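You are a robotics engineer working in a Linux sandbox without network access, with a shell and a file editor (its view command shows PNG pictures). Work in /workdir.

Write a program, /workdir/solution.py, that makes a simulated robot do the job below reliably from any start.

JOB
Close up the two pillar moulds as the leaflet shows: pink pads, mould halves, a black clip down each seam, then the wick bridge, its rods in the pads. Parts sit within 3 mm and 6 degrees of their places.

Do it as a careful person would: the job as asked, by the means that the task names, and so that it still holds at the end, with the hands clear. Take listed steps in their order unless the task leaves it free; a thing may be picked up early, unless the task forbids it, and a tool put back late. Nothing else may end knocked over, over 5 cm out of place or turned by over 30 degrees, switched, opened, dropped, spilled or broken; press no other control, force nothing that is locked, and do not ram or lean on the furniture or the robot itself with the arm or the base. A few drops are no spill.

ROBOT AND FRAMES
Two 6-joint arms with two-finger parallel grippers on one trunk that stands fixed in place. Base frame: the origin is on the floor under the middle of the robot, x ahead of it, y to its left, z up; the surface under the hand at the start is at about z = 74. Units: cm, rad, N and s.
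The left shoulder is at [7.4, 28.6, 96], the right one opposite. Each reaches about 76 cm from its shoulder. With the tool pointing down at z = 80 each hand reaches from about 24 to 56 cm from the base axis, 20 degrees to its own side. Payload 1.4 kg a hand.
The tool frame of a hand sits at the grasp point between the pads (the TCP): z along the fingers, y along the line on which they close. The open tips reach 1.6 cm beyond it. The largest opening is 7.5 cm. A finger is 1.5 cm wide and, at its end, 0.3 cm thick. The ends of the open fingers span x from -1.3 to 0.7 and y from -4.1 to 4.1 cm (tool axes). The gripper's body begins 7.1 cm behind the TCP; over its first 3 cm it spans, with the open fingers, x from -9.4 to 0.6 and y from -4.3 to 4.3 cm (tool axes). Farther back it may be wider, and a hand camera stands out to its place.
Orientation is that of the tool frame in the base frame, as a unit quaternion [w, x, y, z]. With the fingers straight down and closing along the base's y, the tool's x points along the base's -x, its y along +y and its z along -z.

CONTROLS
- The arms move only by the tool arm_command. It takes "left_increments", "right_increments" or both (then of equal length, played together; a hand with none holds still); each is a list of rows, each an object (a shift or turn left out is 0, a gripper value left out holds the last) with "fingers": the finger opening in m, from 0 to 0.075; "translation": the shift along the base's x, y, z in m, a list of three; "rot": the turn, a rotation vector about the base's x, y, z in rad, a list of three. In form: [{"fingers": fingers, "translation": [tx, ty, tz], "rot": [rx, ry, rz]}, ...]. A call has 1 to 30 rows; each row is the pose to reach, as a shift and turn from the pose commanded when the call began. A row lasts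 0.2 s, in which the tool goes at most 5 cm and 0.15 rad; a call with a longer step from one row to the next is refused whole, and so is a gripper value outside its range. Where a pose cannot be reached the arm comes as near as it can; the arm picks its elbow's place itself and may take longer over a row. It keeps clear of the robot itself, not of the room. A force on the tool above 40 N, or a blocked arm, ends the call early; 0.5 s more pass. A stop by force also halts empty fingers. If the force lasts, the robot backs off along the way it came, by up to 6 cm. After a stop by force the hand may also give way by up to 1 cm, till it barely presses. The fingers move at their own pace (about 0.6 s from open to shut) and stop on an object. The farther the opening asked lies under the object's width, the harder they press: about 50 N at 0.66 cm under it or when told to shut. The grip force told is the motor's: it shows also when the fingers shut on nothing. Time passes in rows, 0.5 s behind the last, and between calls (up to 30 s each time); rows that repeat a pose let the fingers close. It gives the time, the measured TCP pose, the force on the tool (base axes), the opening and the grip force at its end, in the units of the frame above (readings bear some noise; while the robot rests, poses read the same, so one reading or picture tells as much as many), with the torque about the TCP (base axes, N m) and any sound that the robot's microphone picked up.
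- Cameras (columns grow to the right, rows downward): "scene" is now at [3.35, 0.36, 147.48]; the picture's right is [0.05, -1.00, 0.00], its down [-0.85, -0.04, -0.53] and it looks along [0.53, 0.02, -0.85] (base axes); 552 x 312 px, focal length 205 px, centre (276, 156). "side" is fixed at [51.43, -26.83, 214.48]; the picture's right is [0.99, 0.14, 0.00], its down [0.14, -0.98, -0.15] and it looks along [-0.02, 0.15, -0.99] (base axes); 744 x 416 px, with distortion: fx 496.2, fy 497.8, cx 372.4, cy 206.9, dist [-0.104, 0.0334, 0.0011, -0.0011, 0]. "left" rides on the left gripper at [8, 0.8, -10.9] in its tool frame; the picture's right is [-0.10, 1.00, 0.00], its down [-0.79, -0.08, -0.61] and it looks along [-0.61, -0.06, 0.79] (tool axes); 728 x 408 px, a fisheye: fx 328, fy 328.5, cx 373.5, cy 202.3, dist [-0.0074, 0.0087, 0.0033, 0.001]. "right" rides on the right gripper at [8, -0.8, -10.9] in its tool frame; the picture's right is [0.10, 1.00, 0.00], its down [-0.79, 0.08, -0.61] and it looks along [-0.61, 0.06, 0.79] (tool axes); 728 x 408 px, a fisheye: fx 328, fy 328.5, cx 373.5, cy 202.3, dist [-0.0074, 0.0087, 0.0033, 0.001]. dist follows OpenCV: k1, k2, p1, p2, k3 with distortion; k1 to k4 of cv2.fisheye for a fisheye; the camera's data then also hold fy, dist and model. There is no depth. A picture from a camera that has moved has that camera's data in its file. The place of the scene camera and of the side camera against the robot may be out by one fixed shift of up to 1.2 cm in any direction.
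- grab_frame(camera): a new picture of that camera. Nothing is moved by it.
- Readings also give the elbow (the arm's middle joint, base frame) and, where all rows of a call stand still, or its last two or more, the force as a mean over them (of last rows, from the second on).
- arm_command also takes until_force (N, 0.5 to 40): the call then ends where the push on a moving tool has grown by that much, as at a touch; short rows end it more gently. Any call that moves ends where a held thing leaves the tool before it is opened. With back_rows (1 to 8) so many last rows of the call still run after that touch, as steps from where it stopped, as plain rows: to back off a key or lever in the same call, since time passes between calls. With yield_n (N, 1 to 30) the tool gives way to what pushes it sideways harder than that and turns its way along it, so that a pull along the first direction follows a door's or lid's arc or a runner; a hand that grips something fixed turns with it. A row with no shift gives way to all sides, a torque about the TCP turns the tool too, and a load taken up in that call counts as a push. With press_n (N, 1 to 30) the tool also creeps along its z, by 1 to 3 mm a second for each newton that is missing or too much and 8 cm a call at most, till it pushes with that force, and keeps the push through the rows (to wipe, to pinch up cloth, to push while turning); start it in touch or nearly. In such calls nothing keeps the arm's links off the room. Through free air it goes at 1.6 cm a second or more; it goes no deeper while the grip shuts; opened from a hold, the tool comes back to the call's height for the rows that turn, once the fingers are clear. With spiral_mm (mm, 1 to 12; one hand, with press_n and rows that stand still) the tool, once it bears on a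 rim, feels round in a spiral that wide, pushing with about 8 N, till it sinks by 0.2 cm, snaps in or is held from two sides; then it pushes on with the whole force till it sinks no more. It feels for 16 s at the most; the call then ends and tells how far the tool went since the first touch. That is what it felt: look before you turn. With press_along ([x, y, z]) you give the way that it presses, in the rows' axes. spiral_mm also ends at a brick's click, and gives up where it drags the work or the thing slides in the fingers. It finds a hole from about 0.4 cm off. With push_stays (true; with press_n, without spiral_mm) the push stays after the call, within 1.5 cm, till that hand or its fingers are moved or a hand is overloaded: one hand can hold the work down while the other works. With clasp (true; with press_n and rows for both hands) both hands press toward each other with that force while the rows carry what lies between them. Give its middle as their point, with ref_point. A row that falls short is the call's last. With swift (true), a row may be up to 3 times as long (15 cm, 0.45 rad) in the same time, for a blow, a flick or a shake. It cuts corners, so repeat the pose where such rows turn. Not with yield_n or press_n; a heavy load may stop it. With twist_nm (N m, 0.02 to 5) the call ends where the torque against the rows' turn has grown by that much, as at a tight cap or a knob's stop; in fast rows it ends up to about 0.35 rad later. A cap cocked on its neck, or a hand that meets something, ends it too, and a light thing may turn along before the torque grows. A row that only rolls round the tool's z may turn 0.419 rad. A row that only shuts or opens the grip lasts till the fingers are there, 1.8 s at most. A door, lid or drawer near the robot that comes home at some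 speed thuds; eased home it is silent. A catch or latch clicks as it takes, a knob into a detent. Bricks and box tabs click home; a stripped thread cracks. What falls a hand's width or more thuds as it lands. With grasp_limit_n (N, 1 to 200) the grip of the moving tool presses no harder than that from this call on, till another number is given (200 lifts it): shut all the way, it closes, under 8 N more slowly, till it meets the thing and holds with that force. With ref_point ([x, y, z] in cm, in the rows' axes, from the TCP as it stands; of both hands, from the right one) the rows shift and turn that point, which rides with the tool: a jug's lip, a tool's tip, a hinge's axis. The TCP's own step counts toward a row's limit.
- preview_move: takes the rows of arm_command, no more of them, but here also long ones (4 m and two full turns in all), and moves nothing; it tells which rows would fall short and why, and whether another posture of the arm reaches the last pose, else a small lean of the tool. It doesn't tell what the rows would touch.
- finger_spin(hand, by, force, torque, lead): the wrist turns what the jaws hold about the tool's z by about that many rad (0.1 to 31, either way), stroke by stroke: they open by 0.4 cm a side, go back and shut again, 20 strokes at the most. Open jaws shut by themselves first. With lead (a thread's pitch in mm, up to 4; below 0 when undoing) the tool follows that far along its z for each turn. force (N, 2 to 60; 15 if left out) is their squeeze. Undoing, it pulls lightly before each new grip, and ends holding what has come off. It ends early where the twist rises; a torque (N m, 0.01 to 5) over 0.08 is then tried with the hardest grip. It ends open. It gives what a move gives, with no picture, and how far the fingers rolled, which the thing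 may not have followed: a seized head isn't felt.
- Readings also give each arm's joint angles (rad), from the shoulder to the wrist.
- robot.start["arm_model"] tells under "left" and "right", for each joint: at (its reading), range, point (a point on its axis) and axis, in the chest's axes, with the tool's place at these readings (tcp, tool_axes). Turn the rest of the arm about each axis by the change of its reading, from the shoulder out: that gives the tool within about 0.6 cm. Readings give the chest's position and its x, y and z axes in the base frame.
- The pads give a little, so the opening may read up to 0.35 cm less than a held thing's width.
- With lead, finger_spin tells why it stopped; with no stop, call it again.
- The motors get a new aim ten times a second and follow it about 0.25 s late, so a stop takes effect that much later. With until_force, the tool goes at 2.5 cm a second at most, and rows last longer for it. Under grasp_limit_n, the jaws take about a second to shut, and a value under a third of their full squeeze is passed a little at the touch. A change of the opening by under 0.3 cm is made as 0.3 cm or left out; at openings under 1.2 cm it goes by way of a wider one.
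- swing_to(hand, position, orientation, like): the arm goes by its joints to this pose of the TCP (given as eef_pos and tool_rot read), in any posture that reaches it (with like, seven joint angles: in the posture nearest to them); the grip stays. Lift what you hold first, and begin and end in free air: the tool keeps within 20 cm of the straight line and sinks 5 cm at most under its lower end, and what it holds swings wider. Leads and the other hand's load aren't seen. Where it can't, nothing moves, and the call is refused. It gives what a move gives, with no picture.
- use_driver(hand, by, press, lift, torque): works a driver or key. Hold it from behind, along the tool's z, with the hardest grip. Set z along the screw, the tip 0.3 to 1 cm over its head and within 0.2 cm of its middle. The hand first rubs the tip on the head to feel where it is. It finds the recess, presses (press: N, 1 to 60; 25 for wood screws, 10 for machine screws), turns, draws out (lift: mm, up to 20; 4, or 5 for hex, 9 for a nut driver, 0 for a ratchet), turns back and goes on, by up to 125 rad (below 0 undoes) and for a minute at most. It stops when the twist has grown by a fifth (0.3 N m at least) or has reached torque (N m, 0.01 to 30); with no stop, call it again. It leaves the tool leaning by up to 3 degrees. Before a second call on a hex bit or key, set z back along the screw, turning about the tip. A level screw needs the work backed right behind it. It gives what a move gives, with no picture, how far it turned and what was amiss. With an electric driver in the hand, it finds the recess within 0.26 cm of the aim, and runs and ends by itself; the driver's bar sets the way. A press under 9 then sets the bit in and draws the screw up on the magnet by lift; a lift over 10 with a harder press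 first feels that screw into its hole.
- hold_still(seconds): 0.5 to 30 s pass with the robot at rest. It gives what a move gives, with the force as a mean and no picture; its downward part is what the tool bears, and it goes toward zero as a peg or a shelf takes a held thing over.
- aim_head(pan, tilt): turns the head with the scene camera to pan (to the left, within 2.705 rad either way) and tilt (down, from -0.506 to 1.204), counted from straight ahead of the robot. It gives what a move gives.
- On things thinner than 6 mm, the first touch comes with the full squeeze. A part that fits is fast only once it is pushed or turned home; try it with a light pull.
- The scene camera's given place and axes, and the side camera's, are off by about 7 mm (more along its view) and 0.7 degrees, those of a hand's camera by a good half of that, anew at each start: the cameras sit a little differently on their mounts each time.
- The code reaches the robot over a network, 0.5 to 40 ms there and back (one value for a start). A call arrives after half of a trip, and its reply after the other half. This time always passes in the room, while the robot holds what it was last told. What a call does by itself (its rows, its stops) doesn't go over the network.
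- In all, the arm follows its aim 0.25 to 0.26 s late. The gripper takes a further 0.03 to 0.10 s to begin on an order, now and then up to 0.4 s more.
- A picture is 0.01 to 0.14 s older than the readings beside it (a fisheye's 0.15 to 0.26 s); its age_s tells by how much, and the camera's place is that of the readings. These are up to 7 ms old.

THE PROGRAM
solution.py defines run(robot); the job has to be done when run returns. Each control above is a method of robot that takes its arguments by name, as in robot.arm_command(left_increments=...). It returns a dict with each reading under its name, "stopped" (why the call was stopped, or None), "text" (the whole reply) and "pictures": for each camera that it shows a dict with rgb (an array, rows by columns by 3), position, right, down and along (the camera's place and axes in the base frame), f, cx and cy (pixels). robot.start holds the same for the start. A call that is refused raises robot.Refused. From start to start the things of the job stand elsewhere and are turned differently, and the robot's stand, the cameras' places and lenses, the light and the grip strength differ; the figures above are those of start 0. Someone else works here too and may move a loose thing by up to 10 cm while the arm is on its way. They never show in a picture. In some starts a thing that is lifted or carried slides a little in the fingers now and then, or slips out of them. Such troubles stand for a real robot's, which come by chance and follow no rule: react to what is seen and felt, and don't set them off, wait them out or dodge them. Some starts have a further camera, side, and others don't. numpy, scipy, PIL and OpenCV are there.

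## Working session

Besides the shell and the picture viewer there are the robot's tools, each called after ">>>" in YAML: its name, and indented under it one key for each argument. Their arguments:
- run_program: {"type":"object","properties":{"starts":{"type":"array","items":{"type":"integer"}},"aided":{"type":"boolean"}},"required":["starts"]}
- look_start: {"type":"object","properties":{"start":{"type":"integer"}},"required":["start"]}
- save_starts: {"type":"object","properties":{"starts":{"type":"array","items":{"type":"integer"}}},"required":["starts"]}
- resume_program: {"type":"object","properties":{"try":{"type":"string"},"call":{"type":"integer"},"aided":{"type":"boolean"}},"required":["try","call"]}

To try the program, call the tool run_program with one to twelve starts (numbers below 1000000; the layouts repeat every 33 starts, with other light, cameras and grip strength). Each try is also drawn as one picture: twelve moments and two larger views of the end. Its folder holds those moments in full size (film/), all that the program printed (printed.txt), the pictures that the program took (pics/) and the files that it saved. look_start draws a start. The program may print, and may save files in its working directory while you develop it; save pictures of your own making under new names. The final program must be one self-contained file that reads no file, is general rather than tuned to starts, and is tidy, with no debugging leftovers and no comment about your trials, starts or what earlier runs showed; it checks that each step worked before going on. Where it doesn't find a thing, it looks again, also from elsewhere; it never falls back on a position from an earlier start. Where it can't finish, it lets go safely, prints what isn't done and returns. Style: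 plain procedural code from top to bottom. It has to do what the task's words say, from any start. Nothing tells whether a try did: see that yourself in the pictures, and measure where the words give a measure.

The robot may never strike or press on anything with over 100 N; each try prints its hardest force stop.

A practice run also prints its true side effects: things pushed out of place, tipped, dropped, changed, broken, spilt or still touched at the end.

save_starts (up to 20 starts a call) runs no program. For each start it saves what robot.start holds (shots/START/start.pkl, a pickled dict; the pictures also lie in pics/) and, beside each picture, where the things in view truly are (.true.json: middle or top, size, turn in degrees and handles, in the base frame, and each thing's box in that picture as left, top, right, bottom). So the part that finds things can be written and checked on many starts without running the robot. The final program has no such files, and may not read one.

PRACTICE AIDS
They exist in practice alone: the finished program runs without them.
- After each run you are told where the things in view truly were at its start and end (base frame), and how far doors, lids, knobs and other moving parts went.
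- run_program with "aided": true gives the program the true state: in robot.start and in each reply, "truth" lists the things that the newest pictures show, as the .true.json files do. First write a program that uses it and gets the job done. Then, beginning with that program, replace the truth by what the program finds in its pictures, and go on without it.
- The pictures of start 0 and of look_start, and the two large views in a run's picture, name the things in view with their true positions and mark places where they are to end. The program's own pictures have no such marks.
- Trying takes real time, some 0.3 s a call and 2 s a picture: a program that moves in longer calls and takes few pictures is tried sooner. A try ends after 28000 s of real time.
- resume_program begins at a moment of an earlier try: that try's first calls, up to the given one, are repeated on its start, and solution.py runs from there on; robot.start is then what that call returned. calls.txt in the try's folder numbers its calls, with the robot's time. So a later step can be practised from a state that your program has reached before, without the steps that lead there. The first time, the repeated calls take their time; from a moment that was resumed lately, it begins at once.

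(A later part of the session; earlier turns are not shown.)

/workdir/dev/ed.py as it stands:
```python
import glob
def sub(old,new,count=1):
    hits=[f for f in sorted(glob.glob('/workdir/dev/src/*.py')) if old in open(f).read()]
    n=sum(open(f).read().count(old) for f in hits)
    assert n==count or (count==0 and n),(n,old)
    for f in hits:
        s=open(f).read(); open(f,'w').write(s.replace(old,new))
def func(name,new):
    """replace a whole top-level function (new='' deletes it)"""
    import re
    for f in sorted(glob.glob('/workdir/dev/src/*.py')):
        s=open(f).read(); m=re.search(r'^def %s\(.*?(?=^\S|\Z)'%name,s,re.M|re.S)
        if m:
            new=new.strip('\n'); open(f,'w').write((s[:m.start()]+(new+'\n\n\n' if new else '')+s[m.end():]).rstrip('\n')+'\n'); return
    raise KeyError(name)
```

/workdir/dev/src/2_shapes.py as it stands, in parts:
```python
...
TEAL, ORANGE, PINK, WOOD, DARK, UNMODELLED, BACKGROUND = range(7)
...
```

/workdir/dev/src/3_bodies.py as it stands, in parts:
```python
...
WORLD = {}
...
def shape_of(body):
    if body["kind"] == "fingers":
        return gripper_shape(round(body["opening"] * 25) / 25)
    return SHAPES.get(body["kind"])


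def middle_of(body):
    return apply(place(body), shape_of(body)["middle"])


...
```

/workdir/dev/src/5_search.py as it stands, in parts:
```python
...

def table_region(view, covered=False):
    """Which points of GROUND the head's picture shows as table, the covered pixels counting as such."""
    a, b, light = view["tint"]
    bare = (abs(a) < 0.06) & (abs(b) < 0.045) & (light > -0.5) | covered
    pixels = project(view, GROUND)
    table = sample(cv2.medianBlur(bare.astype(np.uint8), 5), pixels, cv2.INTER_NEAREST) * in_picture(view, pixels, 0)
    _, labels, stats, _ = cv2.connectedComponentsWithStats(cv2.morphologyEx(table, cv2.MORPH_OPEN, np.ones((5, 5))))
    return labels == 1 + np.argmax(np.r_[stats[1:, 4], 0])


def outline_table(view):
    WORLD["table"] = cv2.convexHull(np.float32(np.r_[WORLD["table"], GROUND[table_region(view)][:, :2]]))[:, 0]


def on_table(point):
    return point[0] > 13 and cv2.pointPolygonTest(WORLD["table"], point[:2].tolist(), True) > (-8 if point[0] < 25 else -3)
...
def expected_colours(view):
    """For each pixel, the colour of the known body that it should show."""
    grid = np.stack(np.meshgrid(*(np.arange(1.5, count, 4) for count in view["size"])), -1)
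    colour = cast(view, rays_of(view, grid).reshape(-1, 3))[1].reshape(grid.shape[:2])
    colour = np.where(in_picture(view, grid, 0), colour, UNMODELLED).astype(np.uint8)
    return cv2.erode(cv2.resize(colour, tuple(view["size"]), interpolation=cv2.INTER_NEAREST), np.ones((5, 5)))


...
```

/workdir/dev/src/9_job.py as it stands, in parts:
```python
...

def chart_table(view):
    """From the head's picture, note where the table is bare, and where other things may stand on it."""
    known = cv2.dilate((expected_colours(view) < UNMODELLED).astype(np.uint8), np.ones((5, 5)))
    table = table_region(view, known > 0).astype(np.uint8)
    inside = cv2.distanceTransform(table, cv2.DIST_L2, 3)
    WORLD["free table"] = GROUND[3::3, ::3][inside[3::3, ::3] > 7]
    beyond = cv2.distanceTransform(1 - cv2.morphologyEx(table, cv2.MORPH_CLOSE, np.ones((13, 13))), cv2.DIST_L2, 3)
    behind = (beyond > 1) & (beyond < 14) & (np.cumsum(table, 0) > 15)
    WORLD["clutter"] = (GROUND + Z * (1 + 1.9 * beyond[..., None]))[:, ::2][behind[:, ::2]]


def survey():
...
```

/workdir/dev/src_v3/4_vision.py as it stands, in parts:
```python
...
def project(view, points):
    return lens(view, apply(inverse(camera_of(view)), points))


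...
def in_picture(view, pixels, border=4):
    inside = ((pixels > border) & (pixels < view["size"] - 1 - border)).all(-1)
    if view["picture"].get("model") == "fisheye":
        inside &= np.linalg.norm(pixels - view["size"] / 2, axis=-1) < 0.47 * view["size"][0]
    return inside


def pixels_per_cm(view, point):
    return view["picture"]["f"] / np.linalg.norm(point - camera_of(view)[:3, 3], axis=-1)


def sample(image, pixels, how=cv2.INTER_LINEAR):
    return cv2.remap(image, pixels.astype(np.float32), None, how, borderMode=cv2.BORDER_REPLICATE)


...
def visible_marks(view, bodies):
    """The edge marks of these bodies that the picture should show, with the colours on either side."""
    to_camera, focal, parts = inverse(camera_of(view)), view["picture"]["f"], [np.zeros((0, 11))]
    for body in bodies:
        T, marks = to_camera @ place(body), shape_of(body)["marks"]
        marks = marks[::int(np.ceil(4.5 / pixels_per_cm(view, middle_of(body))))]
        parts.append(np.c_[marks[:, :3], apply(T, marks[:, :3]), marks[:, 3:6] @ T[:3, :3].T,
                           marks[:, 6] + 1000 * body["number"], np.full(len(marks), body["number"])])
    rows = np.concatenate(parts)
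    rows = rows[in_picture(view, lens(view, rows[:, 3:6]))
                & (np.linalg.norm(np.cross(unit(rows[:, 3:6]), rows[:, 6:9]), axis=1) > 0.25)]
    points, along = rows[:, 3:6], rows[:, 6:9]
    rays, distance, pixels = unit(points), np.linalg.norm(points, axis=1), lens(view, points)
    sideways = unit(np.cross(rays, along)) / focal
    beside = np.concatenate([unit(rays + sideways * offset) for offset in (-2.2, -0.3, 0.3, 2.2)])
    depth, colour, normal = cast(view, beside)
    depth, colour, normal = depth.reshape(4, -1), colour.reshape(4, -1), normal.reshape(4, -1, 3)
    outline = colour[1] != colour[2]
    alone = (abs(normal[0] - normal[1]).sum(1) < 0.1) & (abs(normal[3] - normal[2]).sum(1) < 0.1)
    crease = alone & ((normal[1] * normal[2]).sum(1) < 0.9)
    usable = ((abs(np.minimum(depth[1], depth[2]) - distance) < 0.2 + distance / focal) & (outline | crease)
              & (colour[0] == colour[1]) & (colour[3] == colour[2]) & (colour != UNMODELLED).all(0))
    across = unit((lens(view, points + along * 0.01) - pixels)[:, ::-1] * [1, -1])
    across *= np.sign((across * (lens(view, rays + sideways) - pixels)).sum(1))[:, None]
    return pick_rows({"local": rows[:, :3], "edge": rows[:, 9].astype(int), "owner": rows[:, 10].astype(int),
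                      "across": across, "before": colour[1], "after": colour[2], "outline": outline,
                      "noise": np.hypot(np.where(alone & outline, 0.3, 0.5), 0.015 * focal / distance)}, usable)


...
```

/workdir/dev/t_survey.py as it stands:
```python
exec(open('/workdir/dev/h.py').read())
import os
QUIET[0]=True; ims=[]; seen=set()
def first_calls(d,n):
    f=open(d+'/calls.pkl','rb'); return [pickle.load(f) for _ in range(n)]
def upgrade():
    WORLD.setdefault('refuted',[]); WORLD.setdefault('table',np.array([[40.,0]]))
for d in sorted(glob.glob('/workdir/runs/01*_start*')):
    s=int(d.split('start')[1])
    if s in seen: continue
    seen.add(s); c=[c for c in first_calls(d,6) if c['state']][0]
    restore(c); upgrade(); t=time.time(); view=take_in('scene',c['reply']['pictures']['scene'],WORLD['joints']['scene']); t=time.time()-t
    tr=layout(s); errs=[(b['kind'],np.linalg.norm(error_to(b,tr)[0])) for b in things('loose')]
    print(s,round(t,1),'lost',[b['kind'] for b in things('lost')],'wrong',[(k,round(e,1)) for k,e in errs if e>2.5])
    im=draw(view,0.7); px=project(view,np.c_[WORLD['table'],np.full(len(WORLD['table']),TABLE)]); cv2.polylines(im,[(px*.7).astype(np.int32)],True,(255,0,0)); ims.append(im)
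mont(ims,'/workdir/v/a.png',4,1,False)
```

View /workdir/v/a.png

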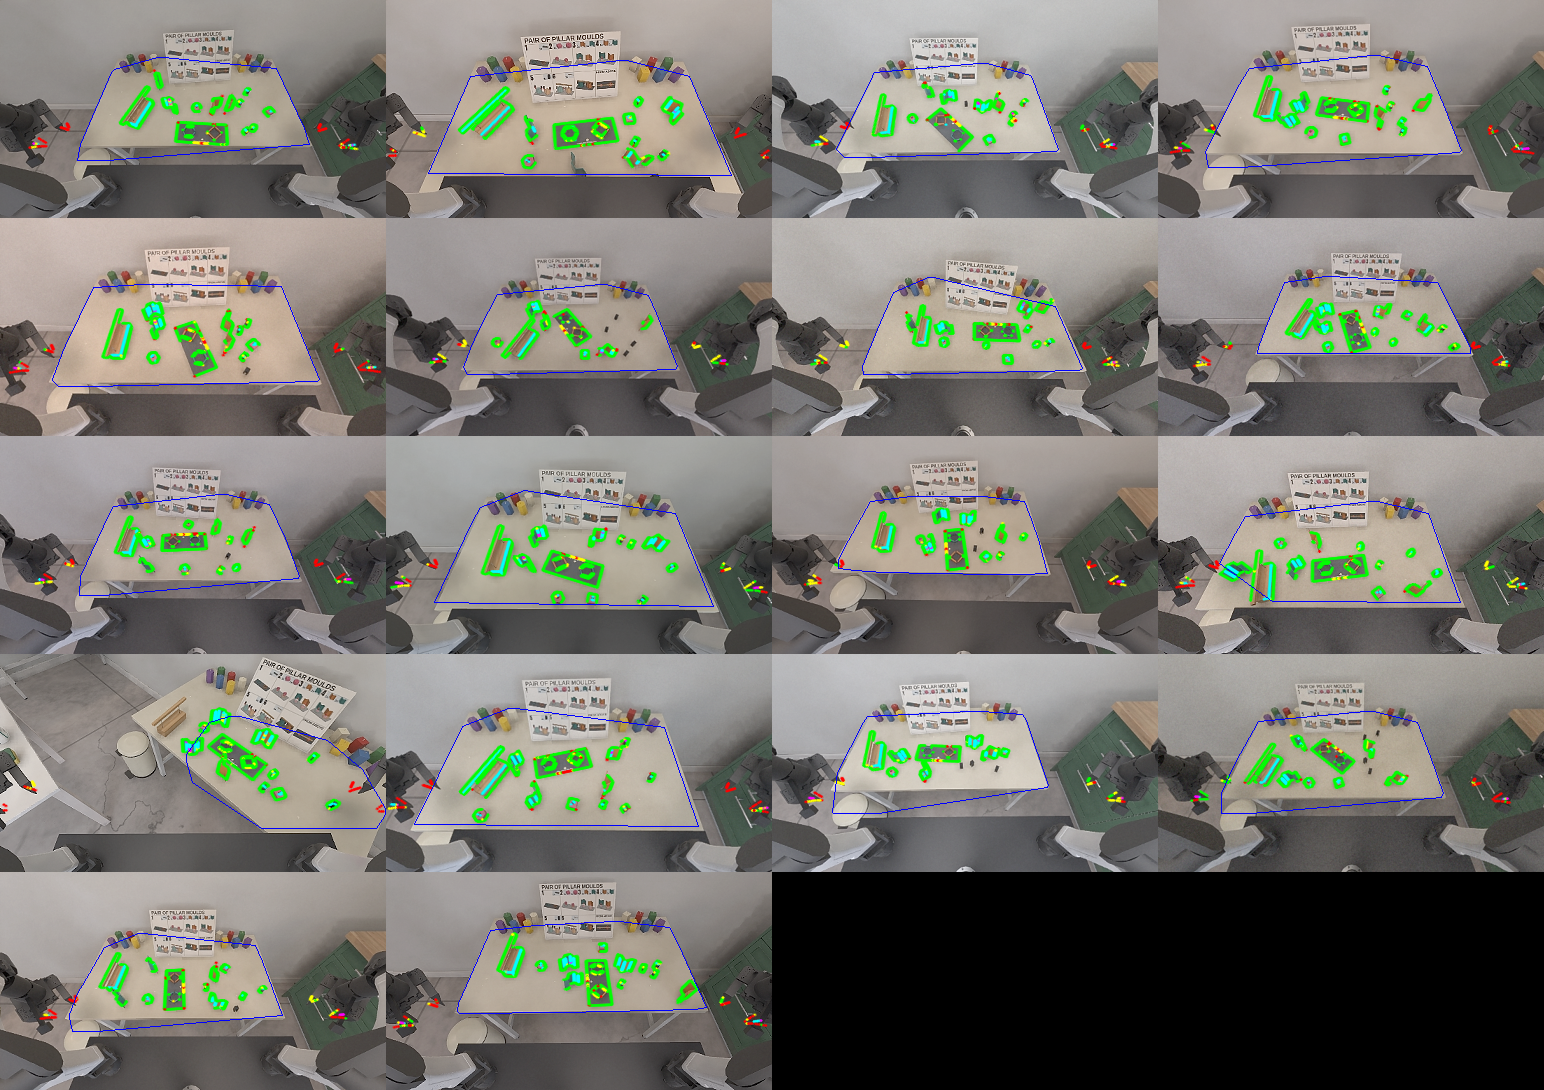

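```bash
cd /workdir; export OMP_NUM_THREADS=1; cat > /tmp/e2.py <<'E'
import sys; sys.path.insert(0,'/workdir/dev')
from ed import *
func('table_region','''
def table_region(view, covered):
    """Which points of GROUND the head's picture shows as table, the covered pixels counting as such."""
    a, b, light = view["tint"]
    bare = (abs(a) < 0.06) & (abs(b) < 0.045) & (light > -0.5) | cv2.dilate(np.uint8(covered), np.ones((5, 5)))
    pixels = project(view, GROUND)
    table = sample(cv2.medianBlur(bare, 5), pixels, cv2.INTER_NEAREST) * in_picture(view, pixels, 0)
    _, labels, stats, _ = cv2.connectedComponentsWithStats(cv2.morphologyEx(table, cv2.MORPH_OPEN, np.ones((5, 5))))
    return labels == 1 + np.argmax(np.r_[stats[1:, 4], 0])
''')
func('outline_table','''
def outline_table(view):
    region = table_region(view, sum(view["colours"][:DARK]) > 0.3)
    WORLD["table"] = cv2.convexHull(np.float32(np.r_[WORLD["table"], GROUND[region][:, :2]]))[:, 0]
''')
func('chart_table','''
def chart_table(view):
    """From the head's picture, note where the table is bare, and where other things may stand on it."""
    bare = table_region(view, expected_colours(view) < UNMODELLED)
    table = cv2.morphologyEx(np.uint8(bare), cv2.MORPH_CLOSE, np.ones((13, 13))) > 0
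    free = (depth_in(bare) > 6) & (depth_in(depth_in(table) < 12) < 5.5)
    WORLD["free table"] = GROUND[3::3, ::3][free[3::3, ::3]]
    beyond = depth_in(~table)
    behind = (beyond > 1) & (beyond < 14) & (np.cumsum(bare, 0) > 15)
    WORLD["clutter"] = (GROUND + Z * (1 + 1.9 * beyond[..., None]))[:, ::2][behind[:, ::2]]
''')
sub('''def chart_table(view):''','''def depth_in(region):
    return cv2.distanceTransform(np.uint8(region), cv2.DIST_L2, 5)


def chart_table(view):''')
sub('''        marks = marks[::int(np.ceil(4.5 / pixels_per_cm(view, middle_of(body))))]''','''        marks = marks[::int(np.ceil(min(4.5, shape_of(body)["radius"]) / pixels_per_cm(view, middle_of(body))))]''')
E
python /tmp/e2.py; sed -i 's/^QUIET\[0\]=True; ims/LOG=[]; TRACE=lambda *a: LOG.append(a); ims/; s/^    print(s,round(t,1),/    sc=[float(a[2]) for a in LOG if a[0]=="search"]; LOG.clear()\n    print(s,round(t,1),round(view["picture"]["f"]),sc,/' dev/t_survey.py; python dev/t_survey.py
```

```text
0 4.0 205 [0.72, 0.91, 0.88, 0.87, 0.92, 0.74, 0.79, 0.71, 0.72, 0.74, 0.64, 0.63] lost [] wrong []
11 2.4 258 [0.82, 1.13, 0.93, 0.92, 0.84, 0.0, 0.99, 0.83, 0.79, 0.7, 0.68, 0.47] lost ['half6', 'unread clip'] wrong []
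12 2.1 194 [0.69, 0.93, 0.89, 0.88, 0.93, 0.71, 0.88, 0.71, 0.63, 0.56, 0.52, 0.0] lost ['unread clip'] wrong []
19 3.1 228 [0.68, 0.94, 0.87, 0.87, 0.97, 0.96, 0.82, 0.68, 0.74, 0.62, 0.62, 0.58] lost [] wrong []
2 2.0 234 [0.63, 0.96, 0.92, 0.89, 0.95, 0.92, 0.69, 0.63, 0.66, 0.62, 0.62, 0.28] lost ['unread clip'] wrong []
27 1.5 189 [0.64, 0.9, 0.85, 0.82, 0.95, 0.69, 0.8, 0.77, 0.21] lost ['unread clip', 'unread clip', 'unread clip', 'unread clip'] wrong []
3 3.0 198 [0.61, 0.95, 0.88, 0.86, 0.93, 0.7, 0.9, 0.81, 0.69, 0.67, 0.62, 0.57] lost [] wrong [('unread clip', np.float64(23.9))]
31 3.0 202 [0.66, 0.93, 0.88, 0.85, 0.94, 0.92, 0.87, 0.87, 0.7, 0.63, 0.55, 0.54] lost [] wrong [('unread clip', np.float64(12.8))]
32 2.4 199 [0.66, 0.89, 0.85, 0.83, 0.93, 0.73, 0.77, 0.72, 0.65, 0.65, 0.54, 0.4] lost ['unread clip'] wrong []
5 2.2 232 [0.74, 0.92, 0.91, 0.9, 0.98, 0.92, 0.98, 0.86, 0.81, 0.78, 0.73, 0.67] lost [] wrong []
8 1.4 206 [0.75, 0.94, 0.88, 0.79, 0.95, 0.86, 0.9, 0.76, 0.57, 0.54, 0.48] lost ['unread clip', 'unread clip'] wrong []
9 1.6 222 [0.74, 0.95, 0.89, 0.89, 1.01, 0.96, 0.78, 0.71, 0.78, 0.76, 0.75, 0.62] lost [] wrong [('unread clip', np.float64(77.0))]
1 2.7 257 [0.76, 1.09, 0.94, 0.9, 1.0, 0.97, 0.97, 0.83, 0.93, 0.92, 0.9, 0.85] lost [] wrong []
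10 1.7 248 [0.67, 1.09, 0.9, 0.9, 0.89, 0.77, 0.79, 0.6, 0.7, 0.66, 0.59, 0.55] lost [] wrong []
25 1.3 198 [0.64, 1.15, 0.89, 0.87, 0.95, 0.85, 0.93, 0.91, 0.49] lost ['unread clip', 'unread clip', 'unread clip', 'unread clip'] wrong []
4 1.4 201 [0.65, 1.07, 0.87, 0.86, 0.93, 0.83, 0.81, 0.78, 0.49] lost ['unread clip', 'unread clip', 'unread clip', 'unread clip'] wrong []
6 2.9 197 [0.61, 1.06, 0.86, 0.8, 0.79, 0.79, 0.88, 0.74, 0.71, 0.67, 0.6, 0.53] lost [] wrong [('unread clip', np.float64(80.2))]
7 2.9 236 [0.73, 0.97, 0.89, 0.85, 0.97, 0.97, 0.96, 0.85, 0.82, 0.8, 0.79, 0.78] lost [] wrong []
```

```bash
cd /workdir/dev; ls; wc -l src/*
```

```text
ba.pkl
ba.py
ba_run.py
build.py
cl.py
col.pkl
ed.py
fin.py
fing.pkl
fing.py
h.py
lag.pkl
lay.py
lv.py
mall.sh
mock.py
mont.py
rp.py
rq.py
slot0.pkl
slot1.pkl
src
src_v1
src_v2
src_v3
t.py
t_col.py
t_held.py
t_plan.py
t_rep.py
t_search.py
t_slot.py
t_slot2.py
t_stat.py
t_survey.py
tail.py
top.py
tr.sh
why.py
x1.py
x_base.py
  121 src/1_geometry.py
  158 src/2_shapes.py
   97 src/3_bodies.py
  265 src/4_vision.py
  153 src/5_search.py
  184 src/6_track.py
  136 src/7_motion.py
  224 src/8_plan.py
  355 src/9_job.py
 1693 total
```

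```bash
cd /workdir/dev/src; cat 1_geometry* 2_shapes* 3_bodies*
```

```text
"""Close up the two pillar moulds: pads, rear halves, front halves, seam clips, wick bridge.

Every part has a shape model. The edges of these models are fitted to each picture, and one
Kalman filter keeps the poses of all parts together with the error of each hand's readings.
A part is gripped so that the arm can both pick it up and seat it, and is steered into its
seat by the hand's camera. Units are cm and rad; a pose is a 4 x 4 matrix.
"""
import functools
import itertools
import time

import cv2
import numpy as np
from scipy.linalg import block_diag
from scipy.spatial.transform import Rotation

TABLE = 74.0
X, Y, Z = np.eye(3)
DEG = np.pi / 180


# ---------------------------------------------------------------- poses

def pose(position=(0, 0, 0), turn=(0, 0, 0)):
    """The pose with this position and rotation vector."""
    T = np.eye(4)
    T[:3, :3] = cv2.Rodrigues(np.array(turn, float))[0]
    T[:3, 3] = position
    return T


def pose_from_axes(position, x, y, z):
    """The pose with this position and, as nearly as can be, these axes."""
    left, _, right = np.linalg.svd(np.column_stack([x, y, z]))
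    T = pose(position)
    T[:3, :3] = left @ right
    return T


def inverse(T):
    return np.linalg.inv(T)


def apply(T, points):
    return np.asarray(points, float) @ T[:3, :3].T + T[:3, 3]


def nudged(T, step):
    """T shifted by step[:3] and turned about its own origin by step[3:]."""
    moved = pose(turn=step[3:]) @ T
    moved[:3, 3] = T[:3, 3] + step[:3]
    return moved


def step_between(start, end):
    """The step that nudges start onto end."""
    turn = Rotation.from_matrix(end[:3, :3] @ start[:3, :3].T).as_rotvec()
    return np.r_[end[:3, 3] - start[:3, 3], turn]


def apart(start, end):
    """Distance and angle between two poses."""
    step = step_between(start, end)
    return np.linalg.norm(step[:3]), np.linalg.norm(step[3:])


def turned_about(T, pivot, turn):
    return pose(pivot, turn) @ pose(-np.asarray(pivot)) @ T


def raised(T, height):
    return pose(Z * height) @ T


def unit(vectors):
    return vectors / (np.linalg.norm(vectors, axis=-1, keepdims=True) + 1e-12)


# ---------------------------------------------------------------- arm kinematics

SIDE = {"left": 1, "right": -1}
SHOULDER = {hand: np.array([6.0, 30.0 * side, 96.0]) for hand, side in SIDE.items()}
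SHOULDER_OUT, UPPER_ARM, WRIST_LINK = 2.0, 26.4, 7.4
FOREARM, FOREARM_BEND = np.hypot(24.5, 6.0), np.arctan2(6.0, 24.5)
WRIST_TO_TCP = np.array([4.4, 0.0, 16.63])
JOINT_LOW = np.array([-2.0, -1.536, 0.035, -1.536, -1.536, -2.059])
JOINT_HIGH = np.array([2.0, 2.059, 3.054, 1.536, 1.536, 2.059])


def tool_pose(hand, joints):
    """The tool's pose for heading, shoulder, elbow, wrist pitch, wrist yaw and roll."""
    heading, shoulder, elbow, pitch, yaw, roll = joints
    slopes = np.array([shoulder, shoulder + elbow - FOREARM_BEND, shoulder + elbow + pitch])
    links = np.array([UPPER_ARM, FOREARM, WRIST_LINK])
    wrist = pose([SHOULDER_OUT + links @ np.sin(slopes), 0, links @ np.cos(slopes)], Y * slopes[2])
    return (pose(SHOULDER[hand], Z * heading) @ wrist @ pose(turn=X * yaw) @ pose(turn=Z * roll)
            @ pose(WRIST_TO_TCP))


def solve_arm(hand, poses):
    """Joints for one tool pose or many, and the room left to the arm's limits (below 0: out of reach)."""
    R = poses[..., :3, :3]
    wrist = poses[..., :3, 3] - R @ WRIST_TO_TCP - SHOULDER[hand]
    heading = np.arctan2(wrist[..., 1], wrist[..., 0])
    cos, sin = np.cos(heading)[..., None], np.sin(heading)[..., None]
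    outward = cos * R[..., 0, :] + sin * R[..., 1, :]
    across = cos * R[..., 1, :] - sin * R[..., 0, :]
    slope = np.arctan2(outward[..., 2], R[..., 2, 2]) % (2 * np.pi)
    out = np.hypot(wrist[..., 0], wrist[..., 1]) - SHOULDER_OUT - WRIST_LINK * np.sin(slope)
    up = wrist[..., 2] - WRIST_LINK * np.cos(slope)
    span = np.hypot(out, up)
    bend = np.arccos(np.clip((span ** 2 - UPPER_ARM ** 2 - FOREARM ** 2) / (2 * UPPER_ARM * FOREARM), -1, 1))
    shoulder = np.arctan2(out, up) - np.arctan2(FOREARM * np.sin(bend), UPPER_ARM + FOREARM * np.cos(bend))
    elbow = bend + FOREARM_BEND
    joints = np.stack([heading, shoulder, elbow, slope - shoulder - elbow,
                       -np.arcsin(np.clip(across[..., 2], -1, 1)),
                       np.arctan2(across[..., 0], across[..., 1])], -1)
    room = np.minimum(joints - JOINT_LOW, JOINT_HIGH - joints).min(-1) - 0.025
    return joints, np.minimum(room, (UPPER_ARM + FOREARM - 0.25 - span) / 20)


# ---------------------------------------------------------------- shapes of the parts

TEAL, ORANGE, PINK, WOOD, DARK, UNMODELLED, BACKGROUND = range(7)
PLATE_TOP, LEDGE, RIM_TOP = 1.0, 1.6, 2.4
PAD_HEIGHT, HALF_HEIGHT, CLIP_HEIGHT, CLIP_CAP, ROD_LENGTH = 2.5, 9.0, 4.4, 0.4, 9.0
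WALL, FLANGE_END, CLIP_OUT = 0.3, 4.7, 4.8
SOCKET_X = {6: -6.8, 4: 6.8}     # the moulds go by their number of sides
APOTHEM = {6: 2.2, 4: 2.0}
MOULD_COLOUR = {6: TEAL, 4: ORANGE}
BLOCK_TOP, BRIDGE_IN_BLOCK = 4.0, 0.6
# Sections of a finger from its root to its tip: z, back x, front x, thickness.
FINGER = np.array([[-7.1, -7.0, 0.9, 2.35], [-5.28, -5.7, 0.88, 2.15], [-1.2, -2.6, 0.65, 0.72],
                   [0.0, -1.6, 0.72, 0.46], [1.6, -0.25, 0.69, 0.16]])


def half_ring(sides, apothem, gap=0.0):
    """Corners of the y > gap half of a regular polygon, from +x round to -x."""
    angles = np.arange(sides // 2 + 1) * 2 * np.pi / sides
    corners = apothem / np.cos(np.pi / sides) * np.c_[np.cos(angles), np.sin(angles)]
    corners[0] += (corners[1] - corners[0]) * gap / corners[1, 1]
    corners[-1] = corners[0] * [-1, 1]
    return corners


def swept(rails, ends=True):
    """Quads between neighbouring rails, each rail being a flat line and its height."""
    grid = np.array([np.c_[line, np.full(len(line), z)] for line, z in rails])
    quads = [[a[i], a[i + 1], b[i + 1], b[i]]
             for a, b in zip(grid, np.roll(grid, -1, 0)) for i in range(grid.shape[1] - 1)]
    return np.array(quads + ([grid[:, 0], grid[::-1, -1]] if ends else []))


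def wall(outer, inner, bottom, top, ends=True):
    return swept([(outer, bottom), (outer, top), (inner, top), (inner, bottom)], ends)


def box(x0, x1, y0, y1, z0, z1):
    return wall([[x1, y0], [x1, y1]], [[x0, y0], [x0, y1]], z0, z1)


def with_twin(quads):
    return np.r_[quads, quads * [-1, -1, 1]]


def face_normals(quads):
    return unit(np.cross(quads[:, 2] - quads[:, 0], quads[:, 3] - quads[:, 1]))


def edge_marks(quads, colours):
    """Points along the sharp edges of a shape, with the direction and number of each one's edge."""
    normals, edges, marks = face_normals(quads), {}, [np.zeros((0, 7))]
    for face in np.flatnonzero(colours != UNMODELLED):
        corners = [tuple(corner) for corner in np.round(quads[face], 3)]
        for ends in zip(corners, corners[1:] + corners[:1]):
            edges.setdefault(tuple(sorted(ends)), []).append(face)
    for number, (ends, faces) in enumerate(edges.items()):
        start, end = np.array(ends)
        length = np.linalg.norm(end - start)
        if length > 0.35 and (len(faces) == 1 or normals[faces[0]] @ normals[faces[1]] < 0.9):
            count, along = max(1, int((length - 0.2) / 0.25)), (end - start) / length
            offsets = 0.1 + (length - 0.2) * (np.arange(count) + 0.5) / count
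            marks.append(np.c_[start + offsets[:, None] * along, np.tile(np.r_[along, number], (count, 1))])
    return np.concatenate(marks)


def surface_points(quads, spacing):
    """Points spread over the faces of a shape, for keeping clear of it."""
    points = []
    for a, b, c, d in quads:
        u = np.linspace(0, 1, 2 + int(np.linalg.norm(b - a) / spacing))[:, None, None]
        v = np.linspace(0, 1, 2 + int(np.linalg.norm(d - a) / spacing))[None, :, None]
        points.append(((a + (b - a) * u) * (1 - v) + (d + (c - d) * u) * v).reshape(-1, 3))
    points = np.concatenate(points)
    return points[np.unique(np.round(points / 0.25), axis=0, return_index=True)[1]]


def make_shape(*pieces):
    """A shape from pairs of quads and their colour."""
    quads = np.concatenate([piece for piece, _ in pieces])
    colours = np.concatenate([np.full(len(piece), colour) for piece, colour in pieces])
    corners = np.unique(np.round(quads.reshape(-1, 3), 3), axis=0)
    low, high = corners.min(0), corners.max(0)
    return {"quads": quads, "colours": colours, "normals": face_normals(quads), "corners": corners,
            "marks": edge_marks(quads, colours), "middle": (low + high) / 2, "half size": (high - low) / 2,
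            "radius": np.linalg.norm(corners - (low + high) / 2, axis=1).max()}


def base_shape():
    pieces = [(box(-13.5, 13.5, -5.5, 5.5, 0, PLATE_TOP), DARK)]
    for sides, inner in APOTHEM.items():
        ledge = wall(half_ring(sides, inner + 0.98), half_ring(sides, inner + 0.05), PLATE_TOP, LEDGE, False)
        rim = wall(half_ring(sides, inner + 0.97, 0.41), half_ring(sides, inner + 0.4, 0.41), LEDGE, RIM_TOP)
        pieces += [(with_twin(ledge) + X * SOCKET_X[sides], DARK),
                   (with_twin(rim) + X * SOCKET_X[sides], MOULD_COLOUR[sides])]
    return make_shape(*pieces)


def pad_shape(sides):
    size = APOTHEM[sides] - 0.05
    section = [(size, 0), (size, PAD_HEIGHT - 0.2), (size - 0.15, PAD_HEIGHT), (0.63, PAD_HEIGHT), (0.02, 0)]
    return make_shape((with_twin(swept([(half_ring(sides, r), z) for r, z in section], False)), PINK))


def half_shape(sides):
    bead = np.array([[FLANGE_END, 0.48], [FLANGE_END - 0.39, 0.48], [FLANGE_END - 0.4, WALL - 0.02]])
    seam = bead * [1, 0]
    outer = np.r_[bead, half_ring(sides, APOTHEM[sides] + WALL - 0.02, WALL - 0.02), bead[::-1] * [-1, 1]]
    inner = np.r_[seam, half_ring(sides, APOTHEM[sides]), seam[::-1] * [-1, 1]]
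    return make_shape((wall(outer, inner, 0, HALF_HEIGHT), MOULD_COLOUR[sides]))


def clip_shape():
    """A channel that is open towards -x and closed at the top."""
    outer = [[-1, -0.94], [1, -0.94], [1, 0.94], [-1, 0.94]]
    inner = [[-1, -0.4], [0, -0.4], [0, 0.4], [-1, 0.4]]
    cap = box(-1, 0, -0.4, 0.4, CLIP_HEIGHT - CLIP_CAP, CLIP_HEIGHT)
    return make_shape((wall(outer, inner, 0, CLIP_HEIGHT), DARK), (cap, DARK))


def bridge_pieces(lift):
    bar = box(-12.4, 12.4, -0.79, 0.79, ROD_LENGTH, ROD_LENGTH + 1.3)
    rods = with_twin(box(6.65, 6.95, -0.15, 0.15, 0, ROD_LENGTH))
    return (bar + Z * lift, WOOD), (rods + Z * lift, UNMODELLED)


@functools.lru_cache(maxsize=None)
def gripper_shape(opening):
    rails = [([[back, 0], [front, 0], [front, thick], [back, thick], [back, 0]], z)
             for z, back, front, thick in FINGER]
    sides = swept(rails, False)[:-4] + Y * opening / 2
    root, blade = sides[:4], np.r_[sides[4:], sides[None, -4:, 3]]
    reach = opening / 2 + 2.6
    return make_shape((blade, DARK), (blade[:, ::-1] * [1, -1, 1], DARK),
                      (root, UNMODELLED), (root[:, ::-1] * [1, -1, 1], UNMODELLED),
                      (box(-9.4, 1.0, -reach, reach, -8.0, -6.6), UNMODELLED),
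                      (box(-9.4, 0.8, -4.7, 4.7, -20.0, -7.5), UNMODELLED))


BLOCK = (box(-8.8, 8.8, -2.8, 2.8, 0, BLOCK_TOP), WOOD)
SHAPES = {"base": base_shape(), "pad6": pad_shape(6), "pad4": pad_shape(4),
          "half6": half_shape(6), "half4": half_shape(4), "clip": clip_shape(),
          "unread clip": make_shape((box(-0.97, 0.97, -0.97, 0.97, 0, CLIP_HEIGHT), DARK)),
          "bridge": make_shape(*bridge_pieces(0)), "block": make_shape(BLOCK),
          "loaded block": make_shape(BLOCK, *bridge_pieces(BRIDGE_IN_BLOCK)),
          "robot stand": make_shape((box(-8, 17.8, -45, 45, 81, 85.3), UNMODELLED))}
CLOUDS = {kind: surface_points(shape["quads"], 3.0 if kind == "robot stand" else 0.9)
          for kind, shape in SHAPES.items()}
# The ways a thing can rest, upright first, each with the turn in degrees after which it looks the same.
STANCES = {kind: [(pose(turn=X * roll * DEG) @ pose(turn=Z * spin * DEG), period) for roll, spin, period in ways]
           for kinds, ways in {
               ("base",): [(0, 0, 360)],
               ("block", "loaded block"): [(0, 0, 180)],
               ("pad6",): [(0, 0, 60), (180, 0, 60), (90, 0, 360)],
               ("pad4",): [(0, 0, 90), (180, 0, 90), (90, 45, 360)],
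               ("half6",): [(0, 0, 360), (90, 0, 180), (-90, 0, 180)],
               ("half4",): [(0, 0, 360), (90, 0, 180), (-90, 30.3, 360)],
               ("clip", "unread clip"): [(0, 0, 90), (90, 0, 180)],
               ("bridge",): [(0, 0, 180), (86, 0, 360)]}.items() for kind in kinds}
# ---------------------------------------------------------------- what is known of the world
# A body is a thing, a camera mount or a pair of fingers. Its pose "T" counts from its parent,
# or from its "reading" if it has none. WORLD["cov"] is the joint covariance of all these poses.

WORLD = {}


def spread(across, height, tilt, turn, lever=(0, 0, 0)):
    """Covariance of a pose from its deviations in cm and degrees; the lever leads from its pivot to its origin."""
    swing = np.eye(6)
    swing[:3, 3:] = np.cross(lever, np.eye(3))
    root = swing * [across, across, height, tilt * DEG, tilt * DEG, turn * DEG]
    return root @ root.T


def add_body(kind, T, cov, parent=None, **notes):
    body = {"kind": kind, "number": len(WORLD["bodies"]), "T": T, "parent": parent, "reading": np.eye(4),
            "state": "fixed", "seat": None, "seen": 0, "agrees": 0.0,
            "begun": False, "fell": False, "offered": False, "grip anew": False, **notes}
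    WORLD["bodies"].append(body)
    WORLD["cov"] = block_diag(WORLD["cov"], cov)
    return body


def rows_of(bodies):
    return np.concatenate([6 * body["number"] + np.arange(6) for body in bodies])


def cov_of(bodies):
    return WORLD["cov"][np.ix_(rows_of(bodies), rows_of(bodies))]


def loosen(body, cov):
    """Allow for the body having moved a little."""
    WORLD["cov"][np.ix_(rows_of([body]), rows_of([body]))] += cov


def relocate(body, world_pose, cov, parent=None):
    """Forget where the body was and begin anew from this pose."""
    body["T"] = world_pose if parent is None else inverse(place(parent)) @ world_pose
    body["parent"] = parent
    WORLD["cov"][rows_of([body])] = 0
    WORLD["cov"][:, rows_of([body])] = 0
    loosen(body, cov)


def attach(thing, world_pose, play, parent, state):
    """Let a thing ride on a parent. In each picture it is then looked for anew, within this play."""
    relocate(thing, world_pose, play, parent)
    thing.update({"state": state, "rest": thing["T"], "first rest": thing["T"], "play": play})


def set_loose(thing, world_pose, cov):
    relocate(thing, world_pose, cov)
    thing.update({"state": "loose", "seat": None, "grip anew": False})


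def frame_of(body):
    return body["reading"] if body["parent"] is None else place(body["parent"])


def place(body):
    return frame_of(body) @ body["T"]


def rides_on(body, carrier):
    return body is carrier or (body["parent"] is not None and rides_on(body["parent"], carrier))


def shape_of(body):
    if body["kind"] == "fingers":
        return gripper_shape(round(body["opening"] * 25) / 25)
    return SHAPES.get(body["kind"])


def middle_of(body):
    return apply(place(body), shape_of(body)["middle"])


def solids():
    """The bodies that have a shape and a known place."""
    return [body for body in WORLD["bodies"]
            if shape_of(body) and not any(rides_on(body, lost) for lost in things("lost"))]


def things(*states):
    return [body for body in WORLD["bodies"] if body["state"] in states]


def upended(kind):
    """The turn that swaps the two ends of a clip or a mould half and leaves its open side as it is."""
    return turned_about(np.eye(4), SHAPES[kind]["middle"], (X if kind == "clip" else Y) * np.pi)


def on_support(kind, T, level=TABLE):
    """T moved up or down till the thing rests on this level."""
    return raised(T, level - apply(T, SHAPES[kind]["corners"])[:, 2].min())
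```

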